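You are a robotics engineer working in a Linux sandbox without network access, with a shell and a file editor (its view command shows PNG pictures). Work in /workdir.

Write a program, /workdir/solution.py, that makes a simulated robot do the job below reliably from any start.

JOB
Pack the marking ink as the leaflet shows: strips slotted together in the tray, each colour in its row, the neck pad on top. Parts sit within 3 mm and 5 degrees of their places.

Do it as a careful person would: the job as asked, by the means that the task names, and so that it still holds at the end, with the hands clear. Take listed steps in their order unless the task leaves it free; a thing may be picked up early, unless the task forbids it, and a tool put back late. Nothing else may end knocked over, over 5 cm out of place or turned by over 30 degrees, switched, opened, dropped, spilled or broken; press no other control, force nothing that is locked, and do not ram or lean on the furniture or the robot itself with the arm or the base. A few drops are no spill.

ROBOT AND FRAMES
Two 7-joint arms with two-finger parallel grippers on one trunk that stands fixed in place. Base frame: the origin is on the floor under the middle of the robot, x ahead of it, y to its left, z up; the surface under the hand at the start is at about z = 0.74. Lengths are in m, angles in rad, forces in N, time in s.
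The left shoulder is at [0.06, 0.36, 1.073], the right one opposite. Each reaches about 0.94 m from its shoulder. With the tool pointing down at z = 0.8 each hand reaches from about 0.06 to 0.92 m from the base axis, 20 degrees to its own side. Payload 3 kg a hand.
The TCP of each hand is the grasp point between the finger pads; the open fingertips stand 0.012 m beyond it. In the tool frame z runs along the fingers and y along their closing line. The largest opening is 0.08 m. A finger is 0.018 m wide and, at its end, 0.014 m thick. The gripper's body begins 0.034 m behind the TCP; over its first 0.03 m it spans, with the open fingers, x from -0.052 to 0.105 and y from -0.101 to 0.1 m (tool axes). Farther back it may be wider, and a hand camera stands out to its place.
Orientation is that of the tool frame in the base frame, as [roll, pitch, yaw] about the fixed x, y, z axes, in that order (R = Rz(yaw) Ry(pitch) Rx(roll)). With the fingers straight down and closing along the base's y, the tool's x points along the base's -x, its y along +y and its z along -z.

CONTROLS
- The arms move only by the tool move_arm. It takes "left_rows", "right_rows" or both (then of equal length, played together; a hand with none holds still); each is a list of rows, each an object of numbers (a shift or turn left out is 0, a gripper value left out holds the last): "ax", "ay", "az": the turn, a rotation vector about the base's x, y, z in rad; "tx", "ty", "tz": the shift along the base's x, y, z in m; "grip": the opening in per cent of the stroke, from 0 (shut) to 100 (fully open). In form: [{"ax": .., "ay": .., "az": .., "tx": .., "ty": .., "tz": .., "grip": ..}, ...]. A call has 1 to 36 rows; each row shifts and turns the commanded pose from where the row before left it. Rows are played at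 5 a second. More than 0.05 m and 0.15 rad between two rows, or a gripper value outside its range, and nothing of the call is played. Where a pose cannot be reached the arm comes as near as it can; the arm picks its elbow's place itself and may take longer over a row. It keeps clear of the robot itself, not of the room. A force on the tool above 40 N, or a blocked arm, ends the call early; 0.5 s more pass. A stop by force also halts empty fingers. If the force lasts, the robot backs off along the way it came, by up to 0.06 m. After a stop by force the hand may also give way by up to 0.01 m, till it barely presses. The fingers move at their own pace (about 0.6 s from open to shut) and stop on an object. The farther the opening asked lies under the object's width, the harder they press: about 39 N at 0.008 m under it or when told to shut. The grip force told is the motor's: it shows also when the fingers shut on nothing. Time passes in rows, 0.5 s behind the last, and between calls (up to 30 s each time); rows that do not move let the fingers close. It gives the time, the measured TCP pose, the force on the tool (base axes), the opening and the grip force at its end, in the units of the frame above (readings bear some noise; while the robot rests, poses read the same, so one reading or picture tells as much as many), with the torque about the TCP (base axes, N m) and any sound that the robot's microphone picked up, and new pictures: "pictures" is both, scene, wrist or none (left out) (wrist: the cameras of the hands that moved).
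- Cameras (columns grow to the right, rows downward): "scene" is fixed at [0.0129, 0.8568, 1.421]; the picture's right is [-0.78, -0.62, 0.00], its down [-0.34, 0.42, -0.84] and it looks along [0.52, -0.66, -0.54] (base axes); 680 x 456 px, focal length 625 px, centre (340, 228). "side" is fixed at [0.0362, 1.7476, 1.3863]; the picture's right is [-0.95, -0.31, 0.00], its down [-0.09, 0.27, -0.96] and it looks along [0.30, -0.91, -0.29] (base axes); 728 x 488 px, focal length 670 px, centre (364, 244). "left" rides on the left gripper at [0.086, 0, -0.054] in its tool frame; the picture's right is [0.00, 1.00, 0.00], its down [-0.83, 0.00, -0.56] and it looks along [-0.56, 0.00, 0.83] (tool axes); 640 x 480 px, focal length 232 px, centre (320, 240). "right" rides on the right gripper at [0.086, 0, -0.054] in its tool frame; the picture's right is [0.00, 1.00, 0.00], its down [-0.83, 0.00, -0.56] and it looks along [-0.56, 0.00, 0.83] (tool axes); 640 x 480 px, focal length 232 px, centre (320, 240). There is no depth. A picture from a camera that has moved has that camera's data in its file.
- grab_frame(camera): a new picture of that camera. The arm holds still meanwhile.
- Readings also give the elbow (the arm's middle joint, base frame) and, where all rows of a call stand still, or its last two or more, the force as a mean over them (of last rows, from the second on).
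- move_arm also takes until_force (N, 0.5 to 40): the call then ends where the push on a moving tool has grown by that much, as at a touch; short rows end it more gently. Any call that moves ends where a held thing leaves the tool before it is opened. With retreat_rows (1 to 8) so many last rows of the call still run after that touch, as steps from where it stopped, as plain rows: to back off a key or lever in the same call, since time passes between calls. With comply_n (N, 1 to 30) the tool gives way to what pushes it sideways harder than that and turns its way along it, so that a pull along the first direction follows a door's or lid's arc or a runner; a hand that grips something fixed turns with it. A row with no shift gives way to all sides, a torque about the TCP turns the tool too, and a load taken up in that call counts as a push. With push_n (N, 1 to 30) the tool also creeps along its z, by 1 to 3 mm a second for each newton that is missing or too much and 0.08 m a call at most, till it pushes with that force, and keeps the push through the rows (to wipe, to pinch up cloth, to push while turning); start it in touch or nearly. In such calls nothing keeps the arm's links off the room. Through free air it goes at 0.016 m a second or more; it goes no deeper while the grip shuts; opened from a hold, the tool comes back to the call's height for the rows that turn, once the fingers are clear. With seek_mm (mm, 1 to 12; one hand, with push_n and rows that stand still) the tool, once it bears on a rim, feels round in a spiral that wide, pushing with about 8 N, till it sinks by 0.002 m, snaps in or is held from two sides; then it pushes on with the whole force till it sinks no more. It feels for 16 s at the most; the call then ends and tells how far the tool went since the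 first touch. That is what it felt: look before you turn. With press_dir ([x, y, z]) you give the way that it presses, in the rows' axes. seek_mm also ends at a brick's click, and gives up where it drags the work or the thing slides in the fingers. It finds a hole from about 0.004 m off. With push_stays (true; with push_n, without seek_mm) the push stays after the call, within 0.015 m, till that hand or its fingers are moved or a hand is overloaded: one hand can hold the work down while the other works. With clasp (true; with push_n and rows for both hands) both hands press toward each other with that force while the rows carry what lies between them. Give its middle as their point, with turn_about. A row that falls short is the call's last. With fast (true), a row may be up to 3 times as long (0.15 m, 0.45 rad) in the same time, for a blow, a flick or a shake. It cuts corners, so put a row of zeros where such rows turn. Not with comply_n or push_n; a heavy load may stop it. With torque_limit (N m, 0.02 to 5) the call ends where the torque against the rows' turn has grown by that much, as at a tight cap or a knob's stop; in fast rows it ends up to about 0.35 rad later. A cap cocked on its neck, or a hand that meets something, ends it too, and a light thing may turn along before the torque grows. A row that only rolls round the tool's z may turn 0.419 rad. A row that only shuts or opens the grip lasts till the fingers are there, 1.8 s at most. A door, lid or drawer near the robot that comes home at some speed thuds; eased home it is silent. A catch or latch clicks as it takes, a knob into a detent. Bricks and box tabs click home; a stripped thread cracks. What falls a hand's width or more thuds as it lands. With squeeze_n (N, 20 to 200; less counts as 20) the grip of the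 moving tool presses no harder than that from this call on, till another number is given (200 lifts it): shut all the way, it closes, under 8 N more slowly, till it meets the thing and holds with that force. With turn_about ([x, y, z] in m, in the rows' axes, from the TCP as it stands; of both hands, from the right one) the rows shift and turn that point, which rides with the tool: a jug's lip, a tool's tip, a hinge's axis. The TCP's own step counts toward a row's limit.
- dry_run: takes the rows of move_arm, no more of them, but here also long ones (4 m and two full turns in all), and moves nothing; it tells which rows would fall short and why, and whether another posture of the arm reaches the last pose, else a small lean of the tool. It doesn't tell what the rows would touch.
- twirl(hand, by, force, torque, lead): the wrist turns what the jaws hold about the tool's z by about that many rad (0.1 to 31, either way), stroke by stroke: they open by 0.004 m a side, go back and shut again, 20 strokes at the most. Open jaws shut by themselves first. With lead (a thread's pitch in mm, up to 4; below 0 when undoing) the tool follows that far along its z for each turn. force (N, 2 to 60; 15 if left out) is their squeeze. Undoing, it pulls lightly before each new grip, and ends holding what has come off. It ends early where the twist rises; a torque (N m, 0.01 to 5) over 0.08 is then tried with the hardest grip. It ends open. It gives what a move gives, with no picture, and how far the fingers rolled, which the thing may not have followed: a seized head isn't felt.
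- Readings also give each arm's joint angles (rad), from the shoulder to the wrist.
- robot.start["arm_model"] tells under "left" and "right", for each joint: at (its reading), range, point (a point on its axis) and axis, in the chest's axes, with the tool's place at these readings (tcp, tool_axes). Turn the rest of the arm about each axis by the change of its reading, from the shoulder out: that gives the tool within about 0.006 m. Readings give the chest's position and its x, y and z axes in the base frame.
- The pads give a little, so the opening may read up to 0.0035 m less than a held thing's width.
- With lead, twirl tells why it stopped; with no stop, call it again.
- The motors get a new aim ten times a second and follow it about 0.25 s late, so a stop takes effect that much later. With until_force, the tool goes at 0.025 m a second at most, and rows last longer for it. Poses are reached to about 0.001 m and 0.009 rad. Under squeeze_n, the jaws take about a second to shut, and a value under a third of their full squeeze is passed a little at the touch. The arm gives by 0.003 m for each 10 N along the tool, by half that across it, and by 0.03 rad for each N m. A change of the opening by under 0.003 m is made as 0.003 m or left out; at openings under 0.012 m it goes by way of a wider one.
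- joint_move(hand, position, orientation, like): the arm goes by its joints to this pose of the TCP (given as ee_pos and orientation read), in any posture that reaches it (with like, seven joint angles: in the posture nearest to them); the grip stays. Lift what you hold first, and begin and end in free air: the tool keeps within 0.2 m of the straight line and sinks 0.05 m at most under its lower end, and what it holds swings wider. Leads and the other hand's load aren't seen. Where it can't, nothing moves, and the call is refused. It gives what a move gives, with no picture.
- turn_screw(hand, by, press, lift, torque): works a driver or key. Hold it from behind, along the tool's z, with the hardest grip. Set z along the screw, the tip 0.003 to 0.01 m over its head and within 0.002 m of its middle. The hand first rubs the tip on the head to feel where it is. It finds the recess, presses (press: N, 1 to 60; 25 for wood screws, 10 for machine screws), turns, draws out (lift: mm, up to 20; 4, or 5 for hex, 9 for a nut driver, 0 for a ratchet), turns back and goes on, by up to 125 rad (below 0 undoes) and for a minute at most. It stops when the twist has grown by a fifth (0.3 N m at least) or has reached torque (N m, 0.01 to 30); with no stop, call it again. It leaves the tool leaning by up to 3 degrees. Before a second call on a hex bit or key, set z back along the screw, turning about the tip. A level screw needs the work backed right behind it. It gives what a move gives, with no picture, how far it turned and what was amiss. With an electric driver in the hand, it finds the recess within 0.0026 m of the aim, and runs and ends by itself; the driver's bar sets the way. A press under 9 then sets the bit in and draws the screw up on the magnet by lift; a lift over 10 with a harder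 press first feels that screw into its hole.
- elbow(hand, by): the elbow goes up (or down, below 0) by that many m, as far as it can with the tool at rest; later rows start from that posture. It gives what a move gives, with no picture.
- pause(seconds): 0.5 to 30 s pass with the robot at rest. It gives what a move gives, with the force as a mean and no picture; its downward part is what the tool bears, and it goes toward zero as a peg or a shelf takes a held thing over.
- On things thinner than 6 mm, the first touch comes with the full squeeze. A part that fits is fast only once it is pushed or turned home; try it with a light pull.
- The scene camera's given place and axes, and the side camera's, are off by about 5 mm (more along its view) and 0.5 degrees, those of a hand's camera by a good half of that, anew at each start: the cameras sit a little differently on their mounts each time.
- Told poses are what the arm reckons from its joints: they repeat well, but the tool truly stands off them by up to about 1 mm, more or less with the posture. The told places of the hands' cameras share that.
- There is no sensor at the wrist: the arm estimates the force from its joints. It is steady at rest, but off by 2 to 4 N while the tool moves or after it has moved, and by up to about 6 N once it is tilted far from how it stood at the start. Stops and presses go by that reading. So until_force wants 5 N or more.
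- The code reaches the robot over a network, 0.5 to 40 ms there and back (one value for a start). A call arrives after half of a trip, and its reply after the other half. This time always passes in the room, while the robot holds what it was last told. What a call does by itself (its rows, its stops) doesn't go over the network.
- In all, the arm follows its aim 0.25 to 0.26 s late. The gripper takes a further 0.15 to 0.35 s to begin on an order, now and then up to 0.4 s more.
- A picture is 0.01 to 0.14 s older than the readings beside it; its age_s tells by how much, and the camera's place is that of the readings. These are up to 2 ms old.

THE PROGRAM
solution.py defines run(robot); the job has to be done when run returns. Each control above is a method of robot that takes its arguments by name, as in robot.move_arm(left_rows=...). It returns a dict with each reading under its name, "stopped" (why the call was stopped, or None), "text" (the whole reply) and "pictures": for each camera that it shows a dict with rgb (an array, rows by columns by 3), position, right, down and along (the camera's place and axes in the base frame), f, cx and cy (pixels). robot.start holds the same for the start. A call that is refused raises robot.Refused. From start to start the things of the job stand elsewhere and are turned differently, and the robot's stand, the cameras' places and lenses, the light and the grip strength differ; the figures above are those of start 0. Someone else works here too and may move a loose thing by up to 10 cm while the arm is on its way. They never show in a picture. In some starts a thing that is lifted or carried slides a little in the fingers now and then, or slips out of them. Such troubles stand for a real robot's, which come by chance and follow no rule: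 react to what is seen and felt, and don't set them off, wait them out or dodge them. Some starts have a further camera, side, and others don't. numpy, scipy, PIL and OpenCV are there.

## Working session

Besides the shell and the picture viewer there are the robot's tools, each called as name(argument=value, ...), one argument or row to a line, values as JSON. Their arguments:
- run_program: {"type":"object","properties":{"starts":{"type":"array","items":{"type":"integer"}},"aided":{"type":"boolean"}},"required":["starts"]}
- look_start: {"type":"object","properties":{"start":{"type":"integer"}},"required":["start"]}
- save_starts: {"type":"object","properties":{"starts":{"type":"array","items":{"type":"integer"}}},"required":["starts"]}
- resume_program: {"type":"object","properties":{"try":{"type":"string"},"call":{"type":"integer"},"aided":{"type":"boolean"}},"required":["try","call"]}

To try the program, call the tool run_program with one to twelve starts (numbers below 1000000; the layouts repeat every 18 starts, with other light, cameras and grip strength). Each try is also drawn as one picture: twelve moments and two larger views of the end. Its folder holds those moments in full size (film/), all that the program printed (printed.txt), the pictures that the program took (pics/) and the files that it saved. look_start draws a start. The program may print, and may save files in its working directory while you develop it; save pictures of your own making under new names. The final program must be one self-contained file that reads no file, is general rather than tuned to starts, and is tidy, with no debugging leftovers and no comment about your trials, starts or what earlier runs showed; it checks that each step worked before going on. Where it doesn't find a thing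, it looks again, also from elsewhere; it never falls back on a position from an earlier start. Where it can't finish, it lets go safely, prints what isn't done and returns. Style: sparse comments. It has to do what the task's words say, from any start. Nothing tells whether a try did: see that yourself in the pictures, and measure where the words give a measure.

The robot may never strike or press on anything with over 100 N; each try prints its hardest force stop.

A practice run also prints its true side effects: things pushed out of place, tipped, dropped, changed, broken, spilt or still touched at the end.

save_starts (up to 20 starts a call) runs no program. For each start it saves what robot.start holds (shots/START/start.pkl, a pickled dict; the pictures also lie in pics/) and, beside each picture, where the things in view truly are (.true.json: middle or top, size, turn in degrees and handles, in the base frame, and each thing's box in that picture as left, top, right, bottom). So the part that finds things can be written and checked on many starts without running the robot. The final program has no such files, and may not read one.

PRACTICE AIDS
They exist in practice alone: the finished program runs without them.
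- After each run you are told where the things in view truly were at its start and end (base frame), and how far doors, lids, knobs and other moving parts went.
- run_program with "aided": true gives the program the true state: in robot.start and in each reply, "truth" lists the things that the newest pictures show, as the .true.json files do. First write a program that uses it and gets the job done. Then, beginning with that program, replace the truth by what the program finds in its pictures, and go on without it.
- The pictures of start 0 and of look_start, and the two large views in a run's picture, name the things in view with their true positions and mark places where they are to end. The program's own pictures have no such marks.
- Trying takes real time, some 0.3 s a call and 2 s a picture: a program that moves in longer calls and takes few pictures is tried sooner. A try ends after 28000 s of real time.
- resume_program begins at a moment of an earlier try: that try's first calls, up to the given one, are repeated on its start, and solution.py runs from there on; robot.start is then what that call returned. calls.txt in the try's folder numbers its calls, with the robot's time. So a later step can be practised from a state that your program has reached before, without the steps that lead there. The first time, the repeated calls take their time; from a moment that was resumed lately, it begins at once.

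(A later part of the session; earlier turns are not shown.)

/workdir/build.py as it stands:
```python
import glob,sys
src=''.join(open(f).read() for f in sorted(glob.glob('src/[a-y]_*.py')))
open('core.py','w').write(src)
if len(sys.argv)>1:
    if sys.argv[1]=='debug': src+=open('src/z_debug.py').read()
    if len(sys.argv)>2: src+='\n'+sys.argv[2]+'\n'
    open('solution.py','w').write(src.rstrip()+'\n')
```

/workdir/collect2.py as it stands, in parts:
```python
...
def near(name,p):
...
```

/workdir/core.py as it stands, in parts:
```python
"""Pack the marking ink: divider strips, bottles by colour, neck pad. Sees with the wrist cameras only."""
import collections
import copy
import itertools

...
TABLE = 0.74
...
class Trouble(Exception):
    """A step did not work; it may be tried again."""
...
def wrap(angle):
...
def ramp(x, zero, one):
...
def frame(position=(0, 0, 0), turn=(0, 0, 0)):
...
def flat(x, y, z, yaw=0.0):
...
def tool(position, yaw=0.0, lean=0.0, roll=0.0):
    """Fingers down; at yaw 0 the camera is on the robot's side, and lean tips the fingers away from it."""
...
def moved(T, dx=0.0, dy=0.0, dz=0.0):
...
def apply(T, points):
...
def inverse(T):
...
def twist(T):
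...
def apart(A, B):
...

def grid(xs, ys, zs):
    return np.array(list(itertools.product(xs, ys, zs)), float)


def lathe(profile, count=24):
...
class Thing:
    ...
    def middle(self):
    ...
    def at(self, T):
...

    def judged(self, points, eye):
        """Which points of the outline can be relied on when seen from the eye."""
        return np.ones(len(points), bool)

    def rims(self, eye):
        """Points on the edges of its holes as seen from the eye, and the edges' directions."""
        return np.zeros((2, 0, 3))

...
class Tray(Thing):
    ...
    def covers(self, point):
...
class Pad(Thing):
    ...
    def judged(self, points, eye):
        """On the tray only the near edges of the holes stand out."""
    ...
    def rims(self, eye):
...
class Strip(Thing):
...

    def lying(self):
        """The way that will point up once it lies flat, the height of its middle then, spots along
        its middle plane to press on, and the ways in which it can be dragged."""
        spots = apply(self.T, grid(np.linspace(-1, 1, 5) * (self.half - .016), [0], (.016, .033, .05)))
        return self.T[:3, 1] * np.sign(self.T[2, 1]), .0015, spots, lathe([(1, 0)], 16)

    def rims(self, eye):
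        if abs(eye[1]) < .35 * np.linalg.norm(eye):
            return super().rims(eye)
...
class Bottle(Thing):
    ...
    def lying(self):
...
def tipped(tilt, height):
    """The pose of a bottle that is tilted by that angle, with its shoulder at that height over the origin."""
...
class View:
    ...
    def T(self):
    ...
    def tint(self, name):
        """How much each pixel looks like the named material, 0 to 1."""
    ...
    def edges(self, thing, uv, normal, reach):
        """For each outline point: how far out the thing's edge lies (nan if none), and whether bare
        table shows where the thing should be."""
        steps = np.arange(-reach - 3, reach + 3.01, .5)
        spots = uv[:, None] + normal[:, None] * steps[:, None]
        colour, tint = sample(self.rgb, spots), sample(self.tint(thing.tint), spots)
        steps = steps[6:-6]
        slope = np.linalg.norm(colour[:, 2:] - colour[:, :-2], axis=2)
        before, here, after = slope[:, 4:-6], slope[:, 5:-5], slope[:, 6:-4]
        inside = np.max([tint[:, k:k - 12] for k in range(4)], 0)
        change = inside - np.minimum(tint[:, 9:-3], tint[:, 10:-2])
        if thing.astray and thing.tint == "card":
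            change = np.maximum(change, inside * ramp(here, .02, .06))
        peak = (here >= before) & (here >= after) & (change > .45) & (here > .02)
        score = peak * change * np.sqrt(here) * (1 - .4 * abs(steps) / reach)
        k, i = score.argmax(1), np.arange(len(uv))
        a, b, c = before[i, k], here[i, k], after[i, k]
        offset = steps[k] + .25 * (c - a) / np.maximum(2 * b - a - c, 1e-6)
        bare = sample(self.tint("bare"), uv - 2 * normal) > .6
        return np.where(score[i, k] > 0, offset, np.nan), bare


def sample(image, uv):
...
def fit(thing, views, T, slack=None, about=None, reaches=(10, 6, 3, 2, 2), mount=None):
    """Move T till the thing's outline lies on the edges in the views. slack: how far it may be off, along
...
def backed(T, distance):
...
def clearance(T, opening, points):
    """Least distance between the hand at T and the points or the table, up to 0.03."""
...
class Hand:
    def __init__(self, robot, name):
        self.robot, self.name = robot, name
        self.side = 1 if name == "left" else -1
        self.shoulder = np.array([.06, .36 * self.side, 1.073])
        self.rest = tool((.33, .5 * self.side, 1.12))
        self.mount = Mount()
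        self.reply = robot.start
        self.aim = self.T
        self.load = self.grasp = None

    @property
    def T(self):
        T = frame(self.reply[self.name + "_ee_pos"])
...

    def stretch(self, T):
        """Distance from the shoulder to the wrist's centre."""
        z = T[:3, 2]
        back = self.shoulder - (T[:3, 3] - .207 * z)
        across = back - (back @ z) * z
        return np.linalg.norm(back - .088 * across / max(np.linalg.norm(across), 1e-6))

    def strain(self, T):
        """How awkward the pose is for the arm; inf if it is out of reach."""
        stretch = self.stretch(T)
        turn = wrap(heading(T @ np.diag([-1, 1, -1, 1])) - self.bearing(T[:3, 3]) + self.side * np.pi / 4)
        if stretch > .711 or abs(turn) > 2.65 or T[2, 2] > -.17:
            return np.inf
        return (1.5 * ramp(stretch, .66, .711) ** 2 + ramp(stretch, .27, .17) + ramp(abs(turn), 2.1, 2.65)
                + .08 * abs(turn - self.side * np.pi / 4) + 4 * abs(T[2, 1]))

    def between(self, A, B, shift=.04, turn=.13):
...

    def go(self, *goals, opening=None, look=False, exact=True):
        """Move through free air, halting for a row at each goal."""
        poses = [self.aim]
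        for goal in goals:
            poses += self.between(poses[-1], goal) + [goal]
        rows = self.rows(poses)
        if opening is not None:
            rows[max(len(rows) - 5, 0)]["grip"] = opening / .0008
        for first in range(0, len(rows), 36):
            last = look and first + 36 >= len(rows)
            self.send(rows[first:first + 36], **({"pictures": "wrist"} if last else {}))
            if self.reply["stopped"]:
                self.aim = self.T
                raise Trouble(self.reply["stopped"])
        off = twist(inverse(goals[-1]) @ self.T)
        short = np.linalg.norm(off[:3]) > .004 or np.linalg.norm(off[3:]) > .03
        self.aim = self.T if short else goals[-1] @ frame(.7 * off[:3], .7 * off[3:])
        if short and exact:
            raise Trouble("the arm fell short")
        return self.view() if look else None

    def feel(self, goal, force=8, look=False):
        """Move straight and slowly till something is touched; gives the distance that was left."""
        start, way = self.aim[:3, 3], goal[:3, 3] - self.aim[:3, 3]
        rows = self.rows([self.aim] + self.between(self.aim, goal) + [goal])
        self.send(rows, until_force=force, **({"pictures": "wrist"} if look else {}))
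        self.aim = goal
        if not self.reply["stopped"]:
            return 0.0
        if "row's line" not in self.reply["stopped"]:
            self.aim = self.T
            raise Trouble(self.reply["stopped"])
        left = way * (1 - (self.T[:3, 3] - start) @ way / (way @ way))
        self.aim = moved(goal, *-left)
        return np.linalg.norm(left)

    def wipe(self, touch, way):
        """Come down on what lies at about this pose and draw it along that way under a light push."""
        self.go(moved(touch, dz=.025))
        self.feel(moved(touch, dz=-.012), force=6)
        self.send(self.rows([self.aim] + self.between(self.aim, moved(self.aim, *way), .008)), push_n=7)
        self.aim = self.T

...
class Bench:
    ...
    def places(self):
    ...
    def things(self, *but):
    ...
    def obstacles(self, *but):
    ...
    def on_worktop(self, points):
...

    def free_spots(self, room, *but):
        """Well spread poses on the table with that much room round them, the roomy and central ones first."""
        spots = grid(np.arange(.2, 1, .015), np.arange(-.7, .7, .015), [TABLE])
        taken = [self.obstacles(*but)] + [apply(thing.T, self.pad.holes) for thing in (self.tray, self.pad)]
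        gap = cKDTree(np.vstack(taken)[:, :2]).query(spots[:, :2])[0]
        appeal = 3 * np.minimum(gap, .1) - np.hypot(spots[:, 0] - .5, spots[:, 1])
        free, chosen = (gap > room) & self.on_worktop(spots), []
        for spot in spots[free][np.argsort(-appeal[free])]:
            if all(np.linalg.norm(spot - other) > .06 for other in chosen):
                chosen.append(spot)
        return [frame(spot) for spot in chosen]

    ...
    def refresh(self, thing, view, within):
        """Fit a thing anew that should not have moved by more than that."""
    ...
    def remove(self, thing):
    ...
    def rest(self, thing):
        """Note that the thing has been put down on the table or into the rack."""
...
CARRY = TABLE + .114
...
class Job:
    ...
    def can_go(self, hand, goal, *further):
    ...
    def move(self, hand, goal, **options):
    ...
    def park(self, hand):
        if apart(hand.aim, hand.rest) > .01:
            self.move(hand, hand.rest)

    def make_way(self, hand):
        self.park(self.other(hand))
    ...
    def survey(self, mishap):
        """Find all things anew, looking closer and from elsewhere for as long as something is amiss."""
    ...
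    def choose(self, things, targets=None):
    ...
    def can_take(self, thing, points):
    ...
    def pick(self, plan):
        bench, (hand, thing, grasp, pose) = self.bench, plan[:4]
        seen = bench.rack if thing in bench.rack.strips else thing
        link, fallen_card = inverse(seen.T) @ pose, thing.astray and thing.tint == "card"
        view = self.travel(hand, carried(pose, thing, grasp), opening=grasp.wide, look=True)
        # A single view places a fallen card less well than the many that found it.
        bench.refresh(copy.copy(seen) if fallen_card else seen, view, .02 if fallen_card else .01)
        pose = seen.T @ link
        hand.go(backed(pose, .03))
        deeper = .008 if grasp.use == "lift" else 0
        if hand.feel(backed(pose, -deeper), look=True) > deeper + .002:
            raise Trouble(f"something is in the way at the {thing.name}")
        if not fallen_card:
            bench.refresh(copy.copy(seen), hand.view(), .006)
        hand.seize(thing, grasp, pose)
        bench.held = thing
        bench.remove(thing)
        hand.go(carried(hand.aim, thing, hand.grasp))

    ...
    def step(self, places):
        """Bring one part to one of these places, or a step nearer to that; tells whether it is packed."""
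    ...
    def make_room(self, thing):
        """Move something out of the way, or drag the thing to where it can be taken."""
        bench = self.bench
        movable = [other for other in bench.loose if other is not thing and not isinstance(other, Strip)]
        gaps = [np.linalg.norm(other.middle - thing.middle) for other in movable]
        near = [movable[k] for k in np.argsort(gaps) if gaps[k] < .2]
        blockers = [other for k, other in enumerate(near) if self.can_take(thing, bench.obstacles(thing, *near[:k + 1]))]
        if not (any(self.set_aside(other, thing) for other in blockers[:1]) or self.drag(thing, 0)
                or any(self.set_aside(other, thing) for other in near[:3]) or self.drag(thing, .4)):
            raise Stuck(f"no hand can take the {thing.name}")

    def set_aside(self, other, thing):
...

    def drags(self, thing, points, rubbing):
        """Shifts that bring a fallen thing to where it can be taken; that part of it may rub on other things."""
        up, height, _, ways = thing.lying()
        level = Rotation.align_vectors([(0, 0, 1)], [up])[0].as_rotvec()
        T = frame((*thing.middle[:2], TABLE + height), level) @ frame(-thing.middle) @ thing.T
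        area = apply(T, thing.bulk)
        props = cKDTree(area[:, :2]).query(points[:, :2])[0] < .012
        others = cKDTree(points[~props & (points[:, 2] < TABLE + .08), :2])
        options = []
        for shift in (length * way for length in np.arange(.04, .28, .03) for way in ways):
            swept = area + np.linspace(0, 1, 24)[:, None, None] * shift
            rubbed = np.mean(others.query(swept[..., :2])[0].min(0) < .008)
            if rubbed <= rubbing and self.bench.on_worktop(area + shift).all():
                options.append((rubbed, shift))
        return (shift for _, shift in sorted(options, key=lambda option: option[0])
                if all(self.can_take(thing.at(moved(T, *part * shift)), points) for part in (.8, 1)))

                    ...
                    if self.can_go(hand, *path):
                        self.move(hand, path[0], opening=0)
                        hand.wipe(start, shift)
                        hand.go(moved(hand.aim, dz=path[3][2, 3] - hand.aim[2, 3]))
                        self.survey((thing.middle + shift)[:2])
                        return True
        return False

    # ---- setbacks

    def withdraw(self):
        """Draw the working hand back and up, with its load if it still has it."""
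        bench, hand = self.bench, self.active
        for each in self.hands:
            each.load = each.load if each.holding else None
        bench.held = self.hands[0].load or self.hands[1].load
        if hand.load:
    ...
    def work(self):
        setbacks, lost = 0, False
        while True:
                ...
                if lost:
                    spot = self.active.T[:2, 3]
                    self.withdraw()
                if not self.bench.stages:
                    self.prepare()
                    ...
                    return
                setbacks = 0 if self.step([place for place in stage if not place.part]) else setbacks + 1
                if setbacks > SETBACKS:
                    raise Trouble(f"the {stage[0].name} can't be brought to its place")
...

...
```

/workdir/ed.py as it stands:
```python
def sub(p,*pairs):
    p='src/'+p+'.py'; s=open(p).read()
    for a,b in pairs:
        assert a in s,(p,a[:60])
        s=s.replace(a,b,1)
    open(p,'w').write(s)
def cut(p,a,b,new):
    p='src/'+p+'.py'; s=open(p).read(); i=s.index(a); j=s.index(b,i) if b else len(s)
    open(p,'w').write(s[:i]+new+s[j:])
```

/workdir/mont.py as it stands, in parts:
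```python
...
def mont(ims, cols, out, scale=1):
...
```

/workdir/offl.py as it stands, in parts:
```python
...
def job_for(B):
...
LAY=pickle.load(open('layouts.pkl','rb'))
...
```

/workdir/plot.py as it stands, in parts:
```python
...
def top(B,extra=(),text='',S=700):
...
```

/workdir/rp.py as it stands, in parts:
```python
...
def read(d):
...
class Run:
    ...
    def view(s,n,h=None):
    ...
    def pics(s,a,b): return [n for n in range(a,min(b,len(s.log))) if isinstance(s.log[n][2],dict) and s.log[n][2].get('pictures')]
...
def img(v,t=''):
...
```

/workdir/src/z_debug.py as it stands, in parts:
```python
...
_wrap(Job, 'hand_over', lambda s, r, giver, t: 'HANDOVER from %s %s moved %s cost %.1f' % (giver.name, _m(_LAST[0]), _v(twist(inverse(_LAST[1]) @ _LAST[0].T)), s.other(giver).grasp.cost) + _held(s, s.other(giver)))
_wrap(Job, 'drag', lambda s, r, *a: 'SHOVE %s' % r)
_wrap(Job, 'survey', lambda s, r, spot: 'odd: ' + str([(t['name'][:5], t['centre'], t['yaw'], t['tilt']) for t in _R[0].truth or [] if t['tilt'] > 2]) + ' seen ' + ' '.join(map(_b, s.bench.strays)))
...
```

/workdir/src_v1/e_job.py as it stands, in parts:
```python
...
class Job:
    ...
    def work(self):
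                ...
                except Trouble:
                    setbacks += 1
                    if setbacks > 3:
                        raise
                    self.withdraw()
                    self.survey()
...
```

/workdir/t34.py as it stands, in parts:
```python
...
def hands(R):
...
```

View /workdir/v/a.png

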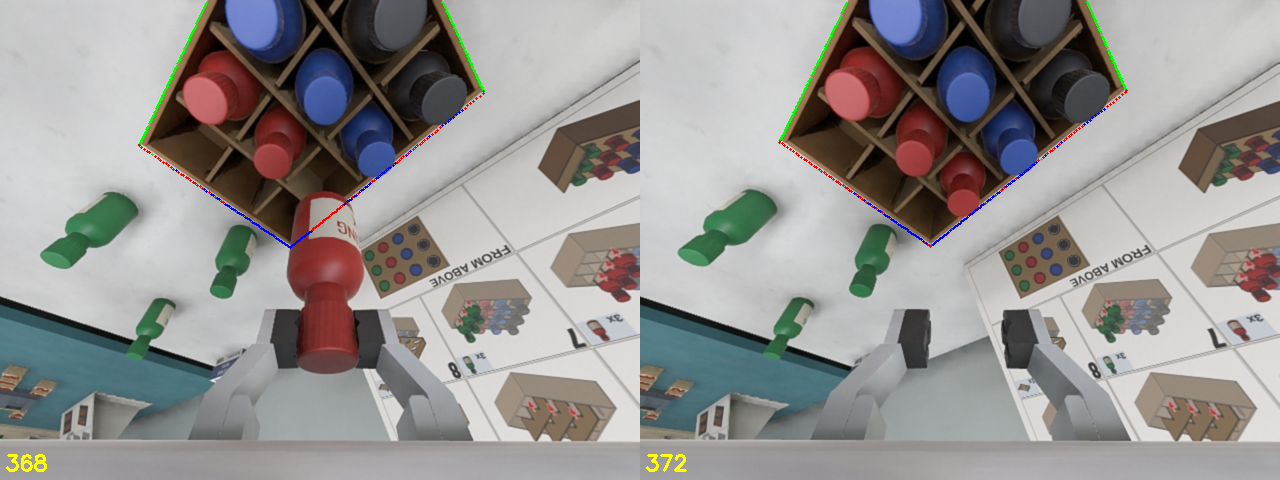

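```bash
cd /workdir && cp -r src src_v4 && python - <<'E'
from ed import *
sub('c_see',('''        bare = sample(self.tint("bare"), uv - 2 * normal) > .6
''','''        bare = np.minimum(*(sample(self.tint("bare"), uv - inset * normal) for inset in (2, 4.5))) > .6
'''))
sub('d_hand',('''        self.load = self.grasp = None

''','''        self.load = self.grasp = None
        self.shunned = []

'''),
('''    def stretch(self, T):
        """Distance from the shoulder to the wrist's centre."""
        z = T[:3, 2]
        back = self.shoulder - (T[:3, 3] - .207 * z)
        across = back - (back @ z) * z
        return np.linalg.norm(back - .088 * across / max(np.linalg.norm(across), 1e-6))

    def strain(self, T):
        """How awkward the pose is for the arm; inf if it is out of reach."""
        stretch = self.stretch(T)
''','''    def wrist(self, T):
        """The way from the shoulder to the wrist's centre."""
        z = T[:3, 2]
        out = T[:3, 3] - .207 * z - self.shoulder
        across = out - (out @ z) * z
        return out - .088 * across / max(np.linalg.norm(across), 1e-6)

    def stretch(self, T):
        return np.linalg.norm(self.wrist(T))

    def bend(self, T):
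        """The angle by which the fingers point lower than the forearm, with the elbow up."""
        (x, y, z), stretch = self.wrist(T), self.stretch(T)
        forearm = np.arcsin(z / stretch) - np.arccos(min((.0476 + stretch ** 2) / (.7856 * stretch), 1)) - .21
        return wrap(forearm - np.arctan2(T[2, 2], T[:2, 2] @ (x, y) / np.hypot(x, y)))

    def strain(self, T):
        """How awkward the pose is for the arm; inf if it is out of reach. Poses that led to trouble count extra."""
        stretch = self.stretch(T)
'''),
('''        return (1.5 * ramp(stretch, .66, .711) ** 2 + ramp(stretch, .27, .17) + ramp(abs(turn), 2.1, 2.65)
                + .08 * abs(turn - self.side * np.pi / 4) + 4 * abs(T[2, 1]))
''','''        tried = sum(np.hypot(*(T - S)[:2, 3]) < .07 and abs(T - S)[:3, :3].max() < .3 for S in self.shunned)
        return (1.5 * ramp(stretch, .66, .711) ** 2 + ramp(stretch, .27, .17) + ramp(abs(turn), 2.1, 2.65)
                + 3 * ramp(self.bend(T), -.25, -.55) + .08 * abs(turn - self.side * np.pi / 4) + 4 * abs(T[2, 1])
                + .5 * max(tried - 1, 0))
'''),
('''        off = twist(inverse(goals[-1]) @ self.T)
        short = np.linalg.norm(off[:3]) > .004 or np.linalg.norm(off[3:]) > .03
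        self.aim = self.T if short else goals[-1] @ frame(.7 * off[:3], .7 * off[3:])
        if short and exact:
            raise Trouble("the arm fell short")
        return self.view() if look else None
''','''        if self.is_at(goals[-1]):
            off = .7 * twist(inverse(goals[-1]) @ self.T)
            self.aim = goals[-1] @ frame(off[:3], off[3:])
        else:
            self.aim = self.T
            if exact:
                raise Trouble("the arm fell short")
        return self.view() if look else None

    def unwind(self):
        """Take up the first posture again, if the shoulder has wound up on the way."""
        joints = self.name + "_joint angles"
        if abs(self.reply[joints][0]) > 1.5 and not self.load:
            with contextlib.suppress(self.robot.Refused):
                self.reply = self.robot.joint_move(
                    hand=self.name, position=self.reply[self.name + "_ee_pos"],
                    orientation=self.reply[self.name + "_orientation"], like=self.robot.start[joints])
                self.aim = self.T
'''),
('''    def go(self, *goals''','''    def is_at(self, goal):
        off = twist(inverse(goal) @ self.T)
        return np.linalg.norm(off[:3]) < .004 and np.linalg.norm(off[3:]) < .03

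    def go(self, *goals'''),
('''        self.aim = goal
        if not self.reply["stopped"]:
            return 0.0
        if "row's line" not in self.reply["stopped"]:
            self.aim = self.T
            raise Trouble(self.reply["stopped"])
''','''        if not self.reply["stopped"] and apart(goal, self.T) < .008:
            self.aim = goal
            return 0.0
        if "row's line" not in (self.reply["stopped"] or ""):
            self.aim = self.T
            raise Trouble(self.reply["stopped"] or "the arm fell short")
'''))
sub('a_geom',('import collections\n','import collections\nimport contextlib\n'))
sub('f_job',('''            self.move(hand, hand.rest)
''','''            self.move(hand, hand.rest)
            hand.unwind()
'''))
E
python build.py; cat t43.py | head -30; grep -E "odd" runs/017_start48/dbg.txt | tail -1 | cut -c1-200; python rp.py 017_start48 0 0 2>/dev/null; python - <<'E'
from rp import *
R=Run('017_start48'); ns=R.pics(len(R.log)-40,len(R.log)); print(ns)
mont([img(R.view(n),n) for n in (ns[3],ns[4],ns[5])],3,'v/a.png',.8)
E
```

```text
from eps import *
import time,sys
LAY=pickle.load(open('layouts.pkl','rb'))
EPS=[('008_start1',84,97),('008_start5',172,185),('008_start7',146,159),('008_start10',150,163),('012_start10',145,156),('012_start7',154,171),('012_start15',106,117),('012_start15',128,145),('012_start15',186,197),('012_start15',208,218)]
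def bstate(R,b):
    B=copy.deepcopy(LAY[int(R.d.split('start')[1])%18]); B.rack.strips=[]; tr=[t for t in R.truth(b-1) if 'ink' in t['name'] and 'bottle' in t['name']]
    for p in B.places:
        c=apply(B.tray.T@p.at,(0,0,.048))
        if 'strip' in p.name: p.part=Strip('long' in p.name)
        elif 'bottle' in p.name:
            t=[t for t in tr if np.linalg.norm(c-t['centre'])<.012]
            if t: p.part=Bottle(t[0]['name'].split()[0])
    return B,[t for t in tr if t['tilt']>5 and t['centre'][2]<.9]
if __name__=='__main__':
  for d,a,b in EPS:
    R=run_(d); V=[R.view(n) for n in R.pics(a,b)]
    for sub in (V[:4],V):
        B,odd=bstate(R,b); t0=time.time(); ok=B.take_stock(sub)
        print(d[4:],a,len(sub),ok,{k:B.missing(k) for k in PARTS if B.missing(k)},'%.0fs'%(time.time()-t0),[(s.tint,round(1000*min([np.linalg.norm(s.middle-t['centre']) for t in odd]+[1]))) for s in B.strays],len(odd))
293 571s survey odd: [('black', [0.732, 0.054, 0.76], -112.0, 90)] seen bla0.732,0.053!z0.761,t90,h-22
[256, 259, 261, 263, 265, 267, 269, 271, 273, 275, 277, 279, 281, 283, 285, 287, 289, 291, 293]
```

View /workdir/v/a.png

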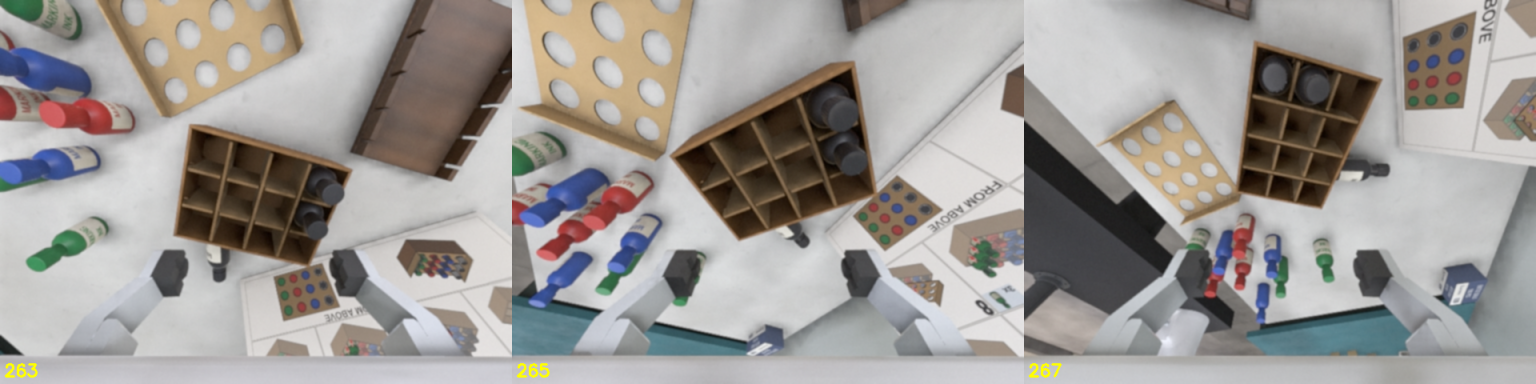

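```bash
cd /workdir && python - <<'E'
from rp import *
import glob
for d in sorted(glob.glob('runs/0*_start*')):
    if not 7<int(d[5:8])<18 or int(d[5:8]) in (13,14): continue
    try: L=read(d[5:])
    except Exception: continue
    last=None;k=0
    for n,(name,kw,r) in enumerate(L):
        if name!='move_arm' or not isinstance(r,dict): continue
        h='left' if 'left_rows' in kw else 'right'
        if kw[h+'_rows'][0].get('grip')==0 and len(kw[h+'_rows'])==1: last=(n,np.array(r[h+'_ee_pos']),r[h+'_grip_width'],r['clock']); k+=1
        if 'left the tool' in (r.get('stopped') or '') and not any('grip' in x for x in kw[h+'_rows']):
            p=np.array(r[h+'_ee_pos']); tr=r.get('truth') or []
            print(d[5:],'pick',k,'w%.0f'%(last[2]*1000),'call+%d'%(n-last[0]),'t+%.1f'%(r['clock']-last[3]),'dxy %.2f dz %.2f'%(np.linalg.norm((p-last[1])[:2]),(p-last[1])[2]),[(t['name'][:5],t['tilt'],round(float(np.linalg.norm(np.array(t['centre'][:2])-p[:2])),2),t['centre'][2]) for t in tr if t['tilt']>4][:2])
E
```

```text
008_start1 pick 7 w23 call+1 t+1.9 dxy 0.03 dz 0.11 [('black', 90, 0.1, 0.76)]
008_start10 pick 12 w23 call+1 t+3.3 dxy 0.35 dz 0.11 [('blue ', 90, 0.06, 0.76)]
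008_start12 pick 13 w24 call+1 t+1.1 dxy 0.00 dz 0.11 []
008_start3 pick 10 w24 call+1 t+1.3 dxy 0.01 dz 0.11 []
008_start5 pick 14 w23 call+1 t+1.8 dxy 0.02 dz 0.11 [('red m', 90, 0.08, 0.76)]
008_start7 pick 13 w23 call+1 t+2.0 dxy 0.12 dz 0.11 [('red m', 90, 0.12, 0.76)]
011_start14 pick 7 w24 call+1 t+1.1 dxy 0.00 dz 0.11 []
012_start10 pick 11 w23 call+2 t+2.9 dxy 0.19 dz 0.11 [('blue ', 90, 0.02, 0.76)]
012_start10 pick 12 w23 call+1 t+1.0 dxy 0.00 dz 0.12 [('blue ', 90, 0.29, 0.76)]
012_start12 pick 5 w3 call+2 t+3.6 dxy 0.13 dz 0.10 [('short', 81, 0.04, 0.779)]
012_start16 pick 17 w23 call+1 t+1.0 dxy 0.00 dz 0.11 []
012_start7 pick 11 w24 call+1 t+1.3 dxy 0.00 dz 0.11 [('blue ', 91, 0.07, 0.76)]
017_start45 pick 6 w23 call+1 t+1.1 dxy 0.00 dz 0.11 []
017_start45 pick 19 w23 call+1 t+1.2 dxy 0.00 dz 0.11 []
017_start51 pick 8 w23 call+2 t+3.2 dxy 0.23 dz 0.11 [('black', 90, 0.1, 0.76), ('black', 90, 0.26, 0.76)]
```

```bash
cd /workdir && python - <<'E'
from ed import *
sub('a_geom',('''def grid(xs''','''def unit(vector):
    return vector / max(np.linalg.norm(vector), 1e-9)


def grid(xs'''))
cut('b_things','''    def lying(self):
        """The way that will point up''','''    def rims(self, eye):
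        if abs(eye[1])''','''    def lying(self):
        """The way that will point up once it lies flat, the height of its middle then, spots along
        its middle plane to press on, and the ways in which it can be drawn and pushed."""
        spots = apply(self.T, grid(np.linspace(-1, 1, 5) * (self.half - .016), [0], (.016, .033, .05)))
        return self.T[:3, 1] * np.sign(self.T[2, 1]), .0015, spots, list(lathe([(1, 0)], 16)), []

''')
cut('b_things','''    def lying(self):
        axis''','''    def judged(self, points, eye):
        """The pale''','''    def lying(self):
        axis = self.T[:3, 2]
        along, across = unit(axis * (1, 1, 0)), unit(np.cross(axis, (0, 0, 1)))
        drawn = [] if self.upright else [along, -along]
        pushed = [across, -across] if self.middle[2] < TABLE + .024 else []
        return unit((0, 0, 1) - axis[2] * axis), .02, apply(self.T, grid([0], [0], (.02, .04))), drawn, pushed

''')
sub('d_hand',('''    def wipe(self, touch, way):
        """Come down on what lies at about this pose and draw it along that way under a light push."""
        self.go(moved(touch, dz=.025))
''','''    def push(self, start, way):
        """Come down beside a thing and push it along that way."""
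        self.go(moved(start, dz=.04))
        if self.feel(start) == 0:
            self.feel(moved(start, *way))
            self.go(moved(self.aim, *-.005 * unit(way)))

    def wipe(self, touch, way):
        """Come down on what lies at about this pose and draw it along that way under a light push."""
        self.go(moved(touch, dz=.025))
'''))
cut('f_job','''    def drags(self''','''    # ---- setbacks''','''    def shifts(self, thing, points, rubbing):
        """Shifts that bring a fallen thing to where it can be taken; that part of it may rub on other things."""
        up, height, _, drawn, pushed = thing.lying()
        level = Rotation.align_vectors([(0, 0, 1)], [up])[0].as_rotvec()
        T = frame((*thing.middle[:2], TABLE + height), level) @ frame(-thing.middle) @ thing.T
        area = apply(T, thing.bulk)
        props = cKDTree(area[:, :2]).query(points[:, :2])[0] < .012
        others = cKDTree(points[~props & (points[:, 2] < TABLE + .08), :2])
        options = []
        for shift in (length * way for length in np.arange(.04, .28, .03) for way in drawn + pushed):
            swept = area + np.linspace(0, 1, 24)[:, None, None] * shift
            rubbed = np.mean(others.query(swept[..., :2])[0].min(0) < .008)
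            if rubbed <= rubbing and self.bench.on_worktop(area + shift).all():
                options.append((rubbed, shift))
        return (shift for _, shift in sorted(options, key=lambda option: option[0])
                if all(self.can_take(thing.at(moved(T, *part * shift)), points) for part in (.8, 1)))

    @staticmethod
    def strokes(thing, shift):
        """Where the fingertips begin in order to shift the thing, their way, and the hand's method for it."""
        up, height, spots, _, pushed = thing.lying()
        if any(way @ unit(shift) > .9 for way in pushed):
            behind = spots.mean(0) - .043 * unit(shift)
            return [((*behind[:2], TABLE + z), shift + .011 * unit(shift), Hand.push) for z in (.012, .022, .028)]
        spots = sorted(spots, key=lambda spot: spot[2] - .3 * spot @ unit(shift))
        return [(spot + up * height, shift + (0, 0, TABLE + height - spot[2]), Hand.wipe) for spot in spots]

    def drag(self, thing, rubbing):
        """Move a fallen thing over the table with the shut fingers."""
        if not thing.astray or thing is self.bench.pad:
            return False
        points = self.bench.obstacles(thing)
        for shift in itertools.islice(self.shifts(thing, points, rubbing), 8):
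            for (tip, way, method), lean, hand, yaw in itertools.product(
                    self.strokes(thing, shift), (0, -.4, .5), self.hands, np.radians(np.arange(0, 360, 30))):
                start = backed(tool(tip, yaw, lean), .012 + .009 * abs(lean))
                end = moved(start, *way)
                path = [moved(start, dz=CARRY - tip[2]), start, end, moved(end, dz=CARRY - tip[2] - way[2])]
                if max(map(hand.strain, path)) < 1.5 and all(
                        clearance(pose, 0, points) > .002 for pose in [start] + hand.between(start, end, .015)):
                    self.make_way(hand)
                    if self.can_go(hand, *path):
                        self.move(hand, path[0], opening=0)
                        method(hand, start, way * (1, 1, 0))
                        hand.go(moved(hand.aim, dz=path[3][2, 3] - hand.aim[2, 3]))
                        self.survey((thing.middle + shift)[:2])
                        return True
        return False

''')
sub('f_job',('''        if not fallen_card:
            bench.refresh(copy.copy(seen), hand.view(), .006)
''','''        if not thing.astray:
            match = fit(seen, [hand.view()], seen.T)
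            if match.share < .25 or apart(match.T, seen.T) > .006:
                raise Trouble(f"the {seen.name} has moved")
'''),
('''                    spot = self.active.T[:2, 3]
''','''                    spot = self.active.T[:2, 3]
                    self.active.shunned.append(self.active.T)
'''),
('''                setbacks = 0 if self.step([place for place in stage if not place.part]) else setbacks + 1
''','''                setbacks += 1
                if self.step([place for place in stage if not place.part]):
                    setbacks, self.hands[0].shunned, self.hands[1].shunned = 0, [], []
'''))
E
python build.py
cat > t50.py <<'E'
# offline: can a fallen bottle be taken?
from offl import *
import sys,multiprocessing as mp
def scene(seed):
    rng=np.random.default_rng(seed); lay=seed%18; B=copy.deepcopy(LAY[lay]); B.rack.strips=[]; k=rng.integers(12)
    for p in B.places[:5]: p.part=Strip('long' in p.name)
    for p in B.places[5:6+k]:
        c=[b for b in B.scattered if b.name==p.name]; b=c[rng.integers(len(c))]; B.remove(b); p.part=b
    p.part=None; pts=B.obstacles(); low=cKDTree(pts[pts[:,2]<TABLE+.05,:2]); goal=(B.tray.T@p.at)[:2,3]
    for _ in range(999):
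        xy=b.xy+(goal-b.xy)*rng.random()**1.5+rng.normal(0,.055,2); T=flat(*xy,TABLE,rng.uniform(0,7))@tipped(np.pi/2,.02)
        st=Bottle(b.tint,T); P=apply(T,np.vstack([st.bulk,lathe([(.02,z) for z in(.01,.03,.04)]),grid([0],[0],np.arange(0,.09,.01))]))
        def ok(P): return low.query(P[:,:2])[0].min()>.004 and not B.tray.covers(P.mean(0)) and B.on_worktop(P).all() and np.any(abs(apply(inverse(B.pad.T),P.mean(0))[:2])>(.1,.075))
        if ok(P):
            d=T[:3,1]*rng.choice([-1,1])*.002
            for _ in range(int(rng.random()*30)):
                if ok(P+d): P=P+d; st.T=moved(st.T,*d)
            B.scattered.append(st); return B,st
def sim(j):
    B=j.bench; log=[]
    def pick(plan): j.got=plan.thing; B.remove(plan.thing)
    def set_down(hand,T): j.got.T=T; B.rest(j.got); log.append('aside')
    j.pick,j.set_down=pick,set_down
    def shove(kind):
        def f(h,start,way): j.st.T=moved(j.st.T,*(way-.011*unit(way)*(kind=='push'))); log.append(kind)
        return f
    Hand.push,Hand.wipe=shove('push'),shove('wipe')
    return log
def one(seed):
    B,st=scene(seed); T0=st.T; j=job_for(B); j.st=st; log=sim(j); t0=time.time()
    for _ in range(7):
        if p:=j.choose([st]): return seed,True,log,time.time()-t0
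        try: j.make_room(st)
        except Trouble: break
    return seed,False,log,time.time()-t0
if __name__=='__main__':
    seeds=range(int(sys.argv[1])) if len(sys.argv)==2 else list(map(int,sys.argv[1:]))
    with mp.Pool(mp.cpu_count()) as pool: res=pool.map(one,seeds,1)
    print(collections.Counter((ok,' '.join(log)) for _,ok,log,_ in res).most_common()); print('failed',[s for s,ok,*_ in res if not ok],'time',np.percentile([r[3] for r in res],[50,95,100]).round(1))
E
nproc; time OMP_NUM_THREADS=1 python t50.py 360
```

```text
2
[((True, ''), 199), ((True, 'aside'), 94), ((True, 'aside aside'), 33), ((True, 'aside aside aside'), 10), ((True, 'wipe'), 6), ((True, 'aside wipe'), 4), ((True, 'aside aside wipe'), 4), ((False, 'aside aside'), 3), ((False, ''), 2), ((True, 'aside aside aside push'), 1), ((True, 'push'), 1), ((False, 'aside'), 1), ((True, 'aside aside aside aside push'), 1), ((True, 'aside aside aside aside aside'), 1)]
failed [204, 236, 254, 256, 259, 359] time [ 0.4  5.2 18.6]
real	4m51.499s
user	9m22.464s
sys	0m0.232s
```

```bash
cd /workdir && cat > t51.py <<'E'
from t50 import *
from plot import top
out=[]
for s in map(int,sys.argv[1:]):
    B,st=scene(s); im=top(B,text=f'{s}',S=900); c=(int((.75-st.middle[1])*900),int((1.05-st.middle[0])*900))
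    im=cv2.copyMakeBorder(im,200,200,200,200,0,value=(255,255,255))[c[1]:c[1]+400,c[0]:c[0]+400].copy(); cv2.putText(im,f'{s} {st.middle[:2].round(2)}',(5,20),0,.6,(0,0,0),1); out.append(im)
mont(out,min(len(out),6),'v/a.png',.8)
E
python t51.py 204 236 254 256 259 359
```

```text
(no output)
```

View /workdir/v/a.png

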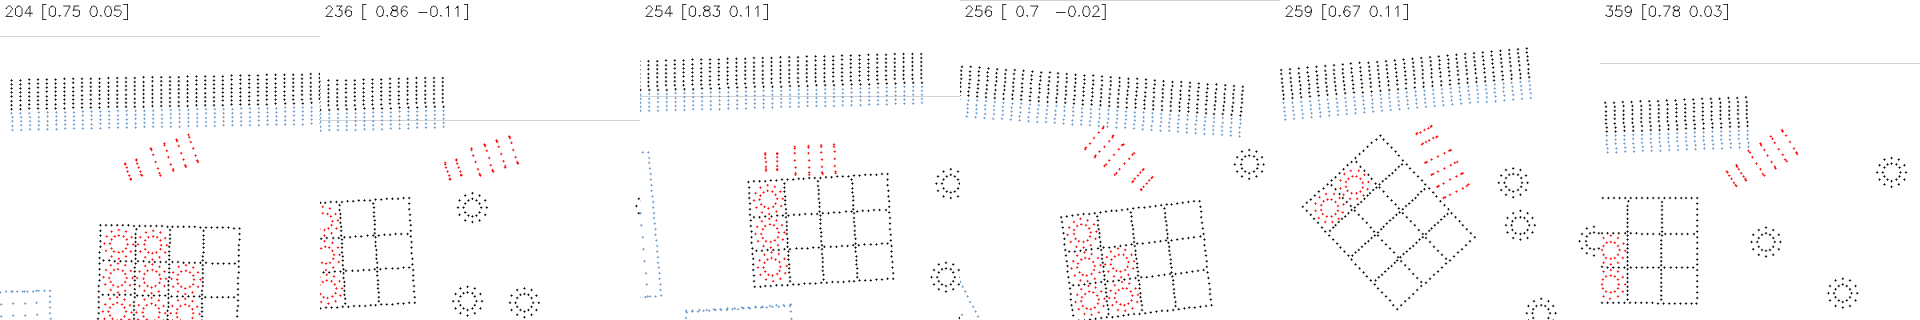

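```bash
cd /workdir && python - <<'E'
from ed import *
sub('f_job',('''    def shifts(self, thing, points, rubbing):
        """Shifts that bring a fallen thing to where it can be taken; that part of it may rub on other things."""
''','''    def shifts(self, thing, points, rubbing):
        """Shifts for a fallen thing, each with the pose that it leads to; that part of it may rub on other things."""
'''),
('''for length in np.arange(.04, .28, .03) for way''','''for length in np.arange(.025, .28, .025) for way'''),
('''        return (shift for _, shift in sorted(options, key=lambda option: option[0])
                if all(self.can_take(thing.at(moved(T, *part * shift)), points) for part in (.8, 1)))
''','''        return T, [shift for _, shift in sorted(options, key=lambda option: option[0])]
'''),
('''"""Shifts for a fallen thing, each with the pose that it leads to; that part of it may rub on other things."""''',
 '''"""The pose of a fallen thing once it lies flat, and its free shifts; that part of it may rub on others."""'''),
('''    def drag(self, thing, rubbing):
        """Move a fallen thing over the table with the shut fingers."""
''','''    def drag(self, thing, rubbing, partly=False):
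        """Move a fallen thing with the shut fingers to where it can be taken, or partly: toward the open table."""
'''),
('''        for shift in itertools.islice(self.shifts(thing, points, rubbing), 8):
''','''        T, shifts = self.shifts(thing, points, rubbing)
        if partly:
            roomy = cKDTree([spot[:3, 3] for spot in self.bench.free_spots(.11, *self.bench.scattered, step=0)])
            gains = [roomy.query(thing.middle)[0] - roomy.query(thing.middle + shift)[0] for shift in shifts]
            shifts = [shifts[k] for k in np.argsort(gains)[::-1] if gains[k] > .005]
        else:
            shifts = (shift for shift in shifts
                      if all(self.can_take(thing.at(moved(T, *part * shift)), points) for part in (.8, 1)))
        for shift in itertools.islice(shifts, 8):
'''),
('''                or any(self.set_aside(other, thing) for other in near[:3]) or self.drag(thing, .4)):
''','''                or any(self.set_aside(other, thing) for other in near[:3]) or self.drag(thing, 0, partly=True)
                or self.drag(thing, .4) or self.drag(thing, .4, partly=True)):
'''))
sub('e_job',('''    def free_spots(self, room, *but):''','''    def free_spots(self, room, *but, step=.06):'''),
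('''            if all(np.linalg.norm(spot - other) > .06 for other in chosen):''','''            if not step or all(np.linalg.norm(spot - other) > step for other in chosen):'''))
sub('z_debug',("lambda s, r, *a: 'SHOVE %s' % r","lambda s, r, *a, **k: 'SHOVE %s %s %s' % (r, a[1:], k) if r else ''"))
E
python build.py; sed -i 's/for _ in range(7):/for _ in range(12):/' t50.py; time OMP_NUM_THREADS=1 python t50.py 204 236 254 256 259 359
```

```text
[((False, ''), 2), ((False, 'aside aside'), 1), ((False, 'aside'), 1), ((False, 'aside aside wipe aside aside'), 1), ((False, 'aside aside wipe'), 1)]
failed [204, 236, 254, 256, 259, 359] time [12.5 61.3 72.7]
real	1m30.888s
user	2m19.401s
sys	0m0.124s
```

```bash
cd /workdir && cat > t52.py <<'E'
from t50 import *
for s in map(int,sys.argv[1:]):
    B,st=scene(s); j=job_for(B); B.scattered=[st]; pts=B.obstacles(st); T,sh=j.shifts(st,pts,0); out=[]
    for way in sum(st.lying()[3:],[]):
        L=[np.linalg.norm(x) for x in sh if unit(x)@way>.99]; best=(-9,)
        for (tip,w,m),lean,h,yaw in itertools.product(j.strokes(st,way*.025),(0,-.4,.5,.25,.8,-.8),j.hands,np.radians(np.arange(0,360,15))):
            start=backed(tool(tip,yaw,lean),.012+.009*abs(lean))
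            if max(h.strain(start),h.strain(moved(start,dz=.08)))<2.5: best=max(best,(round(clearance(start,0,pts),4),lean,round(np.degrees(yaw)),round(h.strain(start),1)))
        out.append('%s max %.2f %s'%(way[:2].round(1),max(L+[0]),tuple(map(float,best))))
    print(s,' | '.join(out))
E
python t52.py 204 236 254 256 259 359
```

```text
204 [-0.3  0.9] max 0.28 (0.0114, -0.4, 180.0, 0.2) | [ 0.3 -0.9] max 0.00 (0.0114, -0.4, 180.0, 0.2) | [0.9 0.3] max 0.00 (0.004, 0.0, 180.0, 0.3) | [-0.9 -0.3] max 0.05 (0.0042, 0.25, 0.0, 0.1)
236 [-0.3  1. ] max 0.05 (0.03, 0.5, 60.0, 0.8) | [ 0.3 -1. ] max 0.00 (0.03, 0.5, 60.0, 0.8) | [1.  0.3] max 0.00 (0.028, 0.25, 90.0, 1.2) | [-1.  -0.3] max 0.28 (0.0266, -0.8, 210.0, 1.9)
254 [-0.  1.] max 0.00 (-0.0055, -0.4, 225.0, 1.4) | [ 0. -1.] max 0.00 (-0.0055, -0.4, 225.0, 1.4) | [1. 0.] max 0.03 (-0.01, 0.0, 345.0, 0.7) | [-1. -0.] max 0.00 (-0.0123, -0.4, 165.0, 1.6)
256 [-0.7 -0.8] max 0.00 (0.0066, 0.0, 345.0, 0.1) | [0.7 0.8] max 0.00 (0.0066, 0.0, 345.0, 0.1) | [-0.8  0.7] max 0.03 (-0.0071, 0.0, 0.0, 1.2) | [ 0.8 -0.7] max 0.00 (0.008, -0.4, 0.0, 1.0)
259 [0.9 0.5] max 0.00 (0.0171, -0.4, 285.0, 0.1) | [-0.9 -0.5] max 0.00 (0.0171, -0.4, 285.0, 0.1) | [ 0.5 -0.9] max 0.05 (-0.004, 0.0, 45.0, 0.3) | [-0.5  0.9] max 0.00 (0.0111, -0.4, 270.0, 0.1)
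359 [-0.5  0.8] max 0.03 (0.03, 0.5, 75.0, 0.4) | [ 0.5 -0.8] max 0.12 (0.03, 0.5, 75.0, 0.4) | [0.8 0.5] max 0.00 (0.028, 0.25, 75.0, 0.1) | [-0.8 -0.5] max 0.28 (0.0012, -0.8, 210.0, 1.1)
```

```bash
cd /workdir && python - <<'E'
from ed import *
sub('f_job',('(0, -.4, .5), self.hands','(0, -.4, .4, .8), self.hands'),('max(map(hand.strain, path)) < 1.5','max(map(hand.strain, path)) < 2.2'))
E
python build.py; cat > t53.py <<'E'
from t50 import *
s=int(sys.argv[1]); B,st=scene(s); j=job_for(B); B.scattered=[st]; pts=B.obstacles(st)
for rub in (0,.4):
    T,sh=j.shifts(st,pts,rub); print(rub,[(tuple(x[:2].round(2).tolist()),j.can_take(st.at(moved(T,*x)),pts)) for x in sh][:14])
E
python t53.py 259; python t53.py 256;  time OMP_NUM_THREADS=1 python t50.py 204 236 254 256 259 359
```

```text
0 [((0.01, -0.02), False), ((0.02, -0.04), False)]
0.4 [((0.01, -0.02), False), ((0.02, -0.04), False), ((0.02, 0.01), False), ((-0.02, -0.01), False), ((0.03, -0.07), False), ((-0.04, -0.02), False), ((-0.01, 0.02), False), ((0.05, -0.09), True), ((-0.07, -0.03), False), ((-0.09, -0.05), True), ((0.04, 0.02), False), ((0.06, -0.11), True)]
0 [((-0.02, 0.02), False)]
0.4 [((-0.02, 0.02), False), ((-0.02, -0.02), False), ((0.02, 0.02), False), ((0.02, -0.02), False), ((-0.04, 0.03), False), ((-0.03, -0.04), False), ((0.03, 0.04), False), ((0.04, -0.03), False)]
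[((False, ''), 2), ((False, 'aside aside'), 1), ((False, 'aside'), 1), ((False, 'aside aside wipe aside aside'), 1), ((False, 'aside aside wipe'), 1)]
failed [204, 236, 254, 256, 259, 359] time [21.3 69.2 79.7]
real	1m50.434s
user	3m0.797s
sys	0m0.159s
```

```bash
cd /workdir && cat > t53.py <<'E'
from t50 import *
for s in map(int,sys.argv[1:]):
  B,st=scene(s); j=job_for(B); B.scattered=[st]; pts=B.obstacles(st)
  T,sh=j.shifts(st,pts,.4); out=[]
  for x in sh:
    if not j.can_take(st.at(moved(T,*x)),pts): continue
    best=(-9,)
    for (tip,w,m),lean,h,yaw in itertools.product(j.strokes(st,x),(0,-.4,.4,.8),j.hands,np.radians(np.arange(0,360,30))):
        start=backed(tool(tip,yaw,lean),.012+.009*abs(lean)); end=moved(start,*w)
        if max(h.strain(start),h.strain(moved(start,dz=.08)),h.strain(end))<2.2 and clearance(start,0,pts)>best[0]: best=max(best,(round(min(clearance(p,0,pts) for p in [start]+h.between(start,end,.015)),4),lean,round(np.degrees(yaw))))
    out.append((x[:2].round(2).tolist(),tuple(map(float,best))))
    if len(out)>4: break
  print(s,out)
E
python t53.py 259 204 236 359
```

```text
259 [([0.05, -0.09], (-0.0046, 0.0, 60.0)), ([-0.09, -0.05], (0.0017, 0.8, 90.0)), ([0.06, -0.11], (-0.005, 0.0, 90.0))]
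204 [([-0.04, 0.12], (-0.0056, 0.0, 180.0)), ([-0.05, 0.14], (-0.0056, 0.0, 180.0)), ([-0.06, 0.17], (-0.0056, 0.0, 180.0)), ([-0.07, 0.19], (-0.0056, 0.0, 180.0)), ([-0.07, 0.21], (-0.0056, 0.0, 180.0))]
236 [([-0.02, -0.01], (-0.0103, 0.8, 30.0)), ([-0.05, -0.02], (-0.0103, 0.8, 30.0)), ([-0.07, -0.02], (-0.0103, 0.8, 30.0)), ([-0.1, -0.03], (-0.0103, 0.8, 30.0)), ([-0.12, -0.04], (-0.0103, 0.8, 30.0))]
359 [([-0.02, -0.01], (-0.001, 0.4, 30.0)), ([-0.04, -0.03], (-0.001, 0.4, 30.0)), ([-0.06, -0.04], (-0.001, 0.4, 30.0)), ([-0.08, -0.05], (-0.001, 0.4, 30.0)), ([-0.11, -0.07], (-0.001, 0.4, 30.0))]
```

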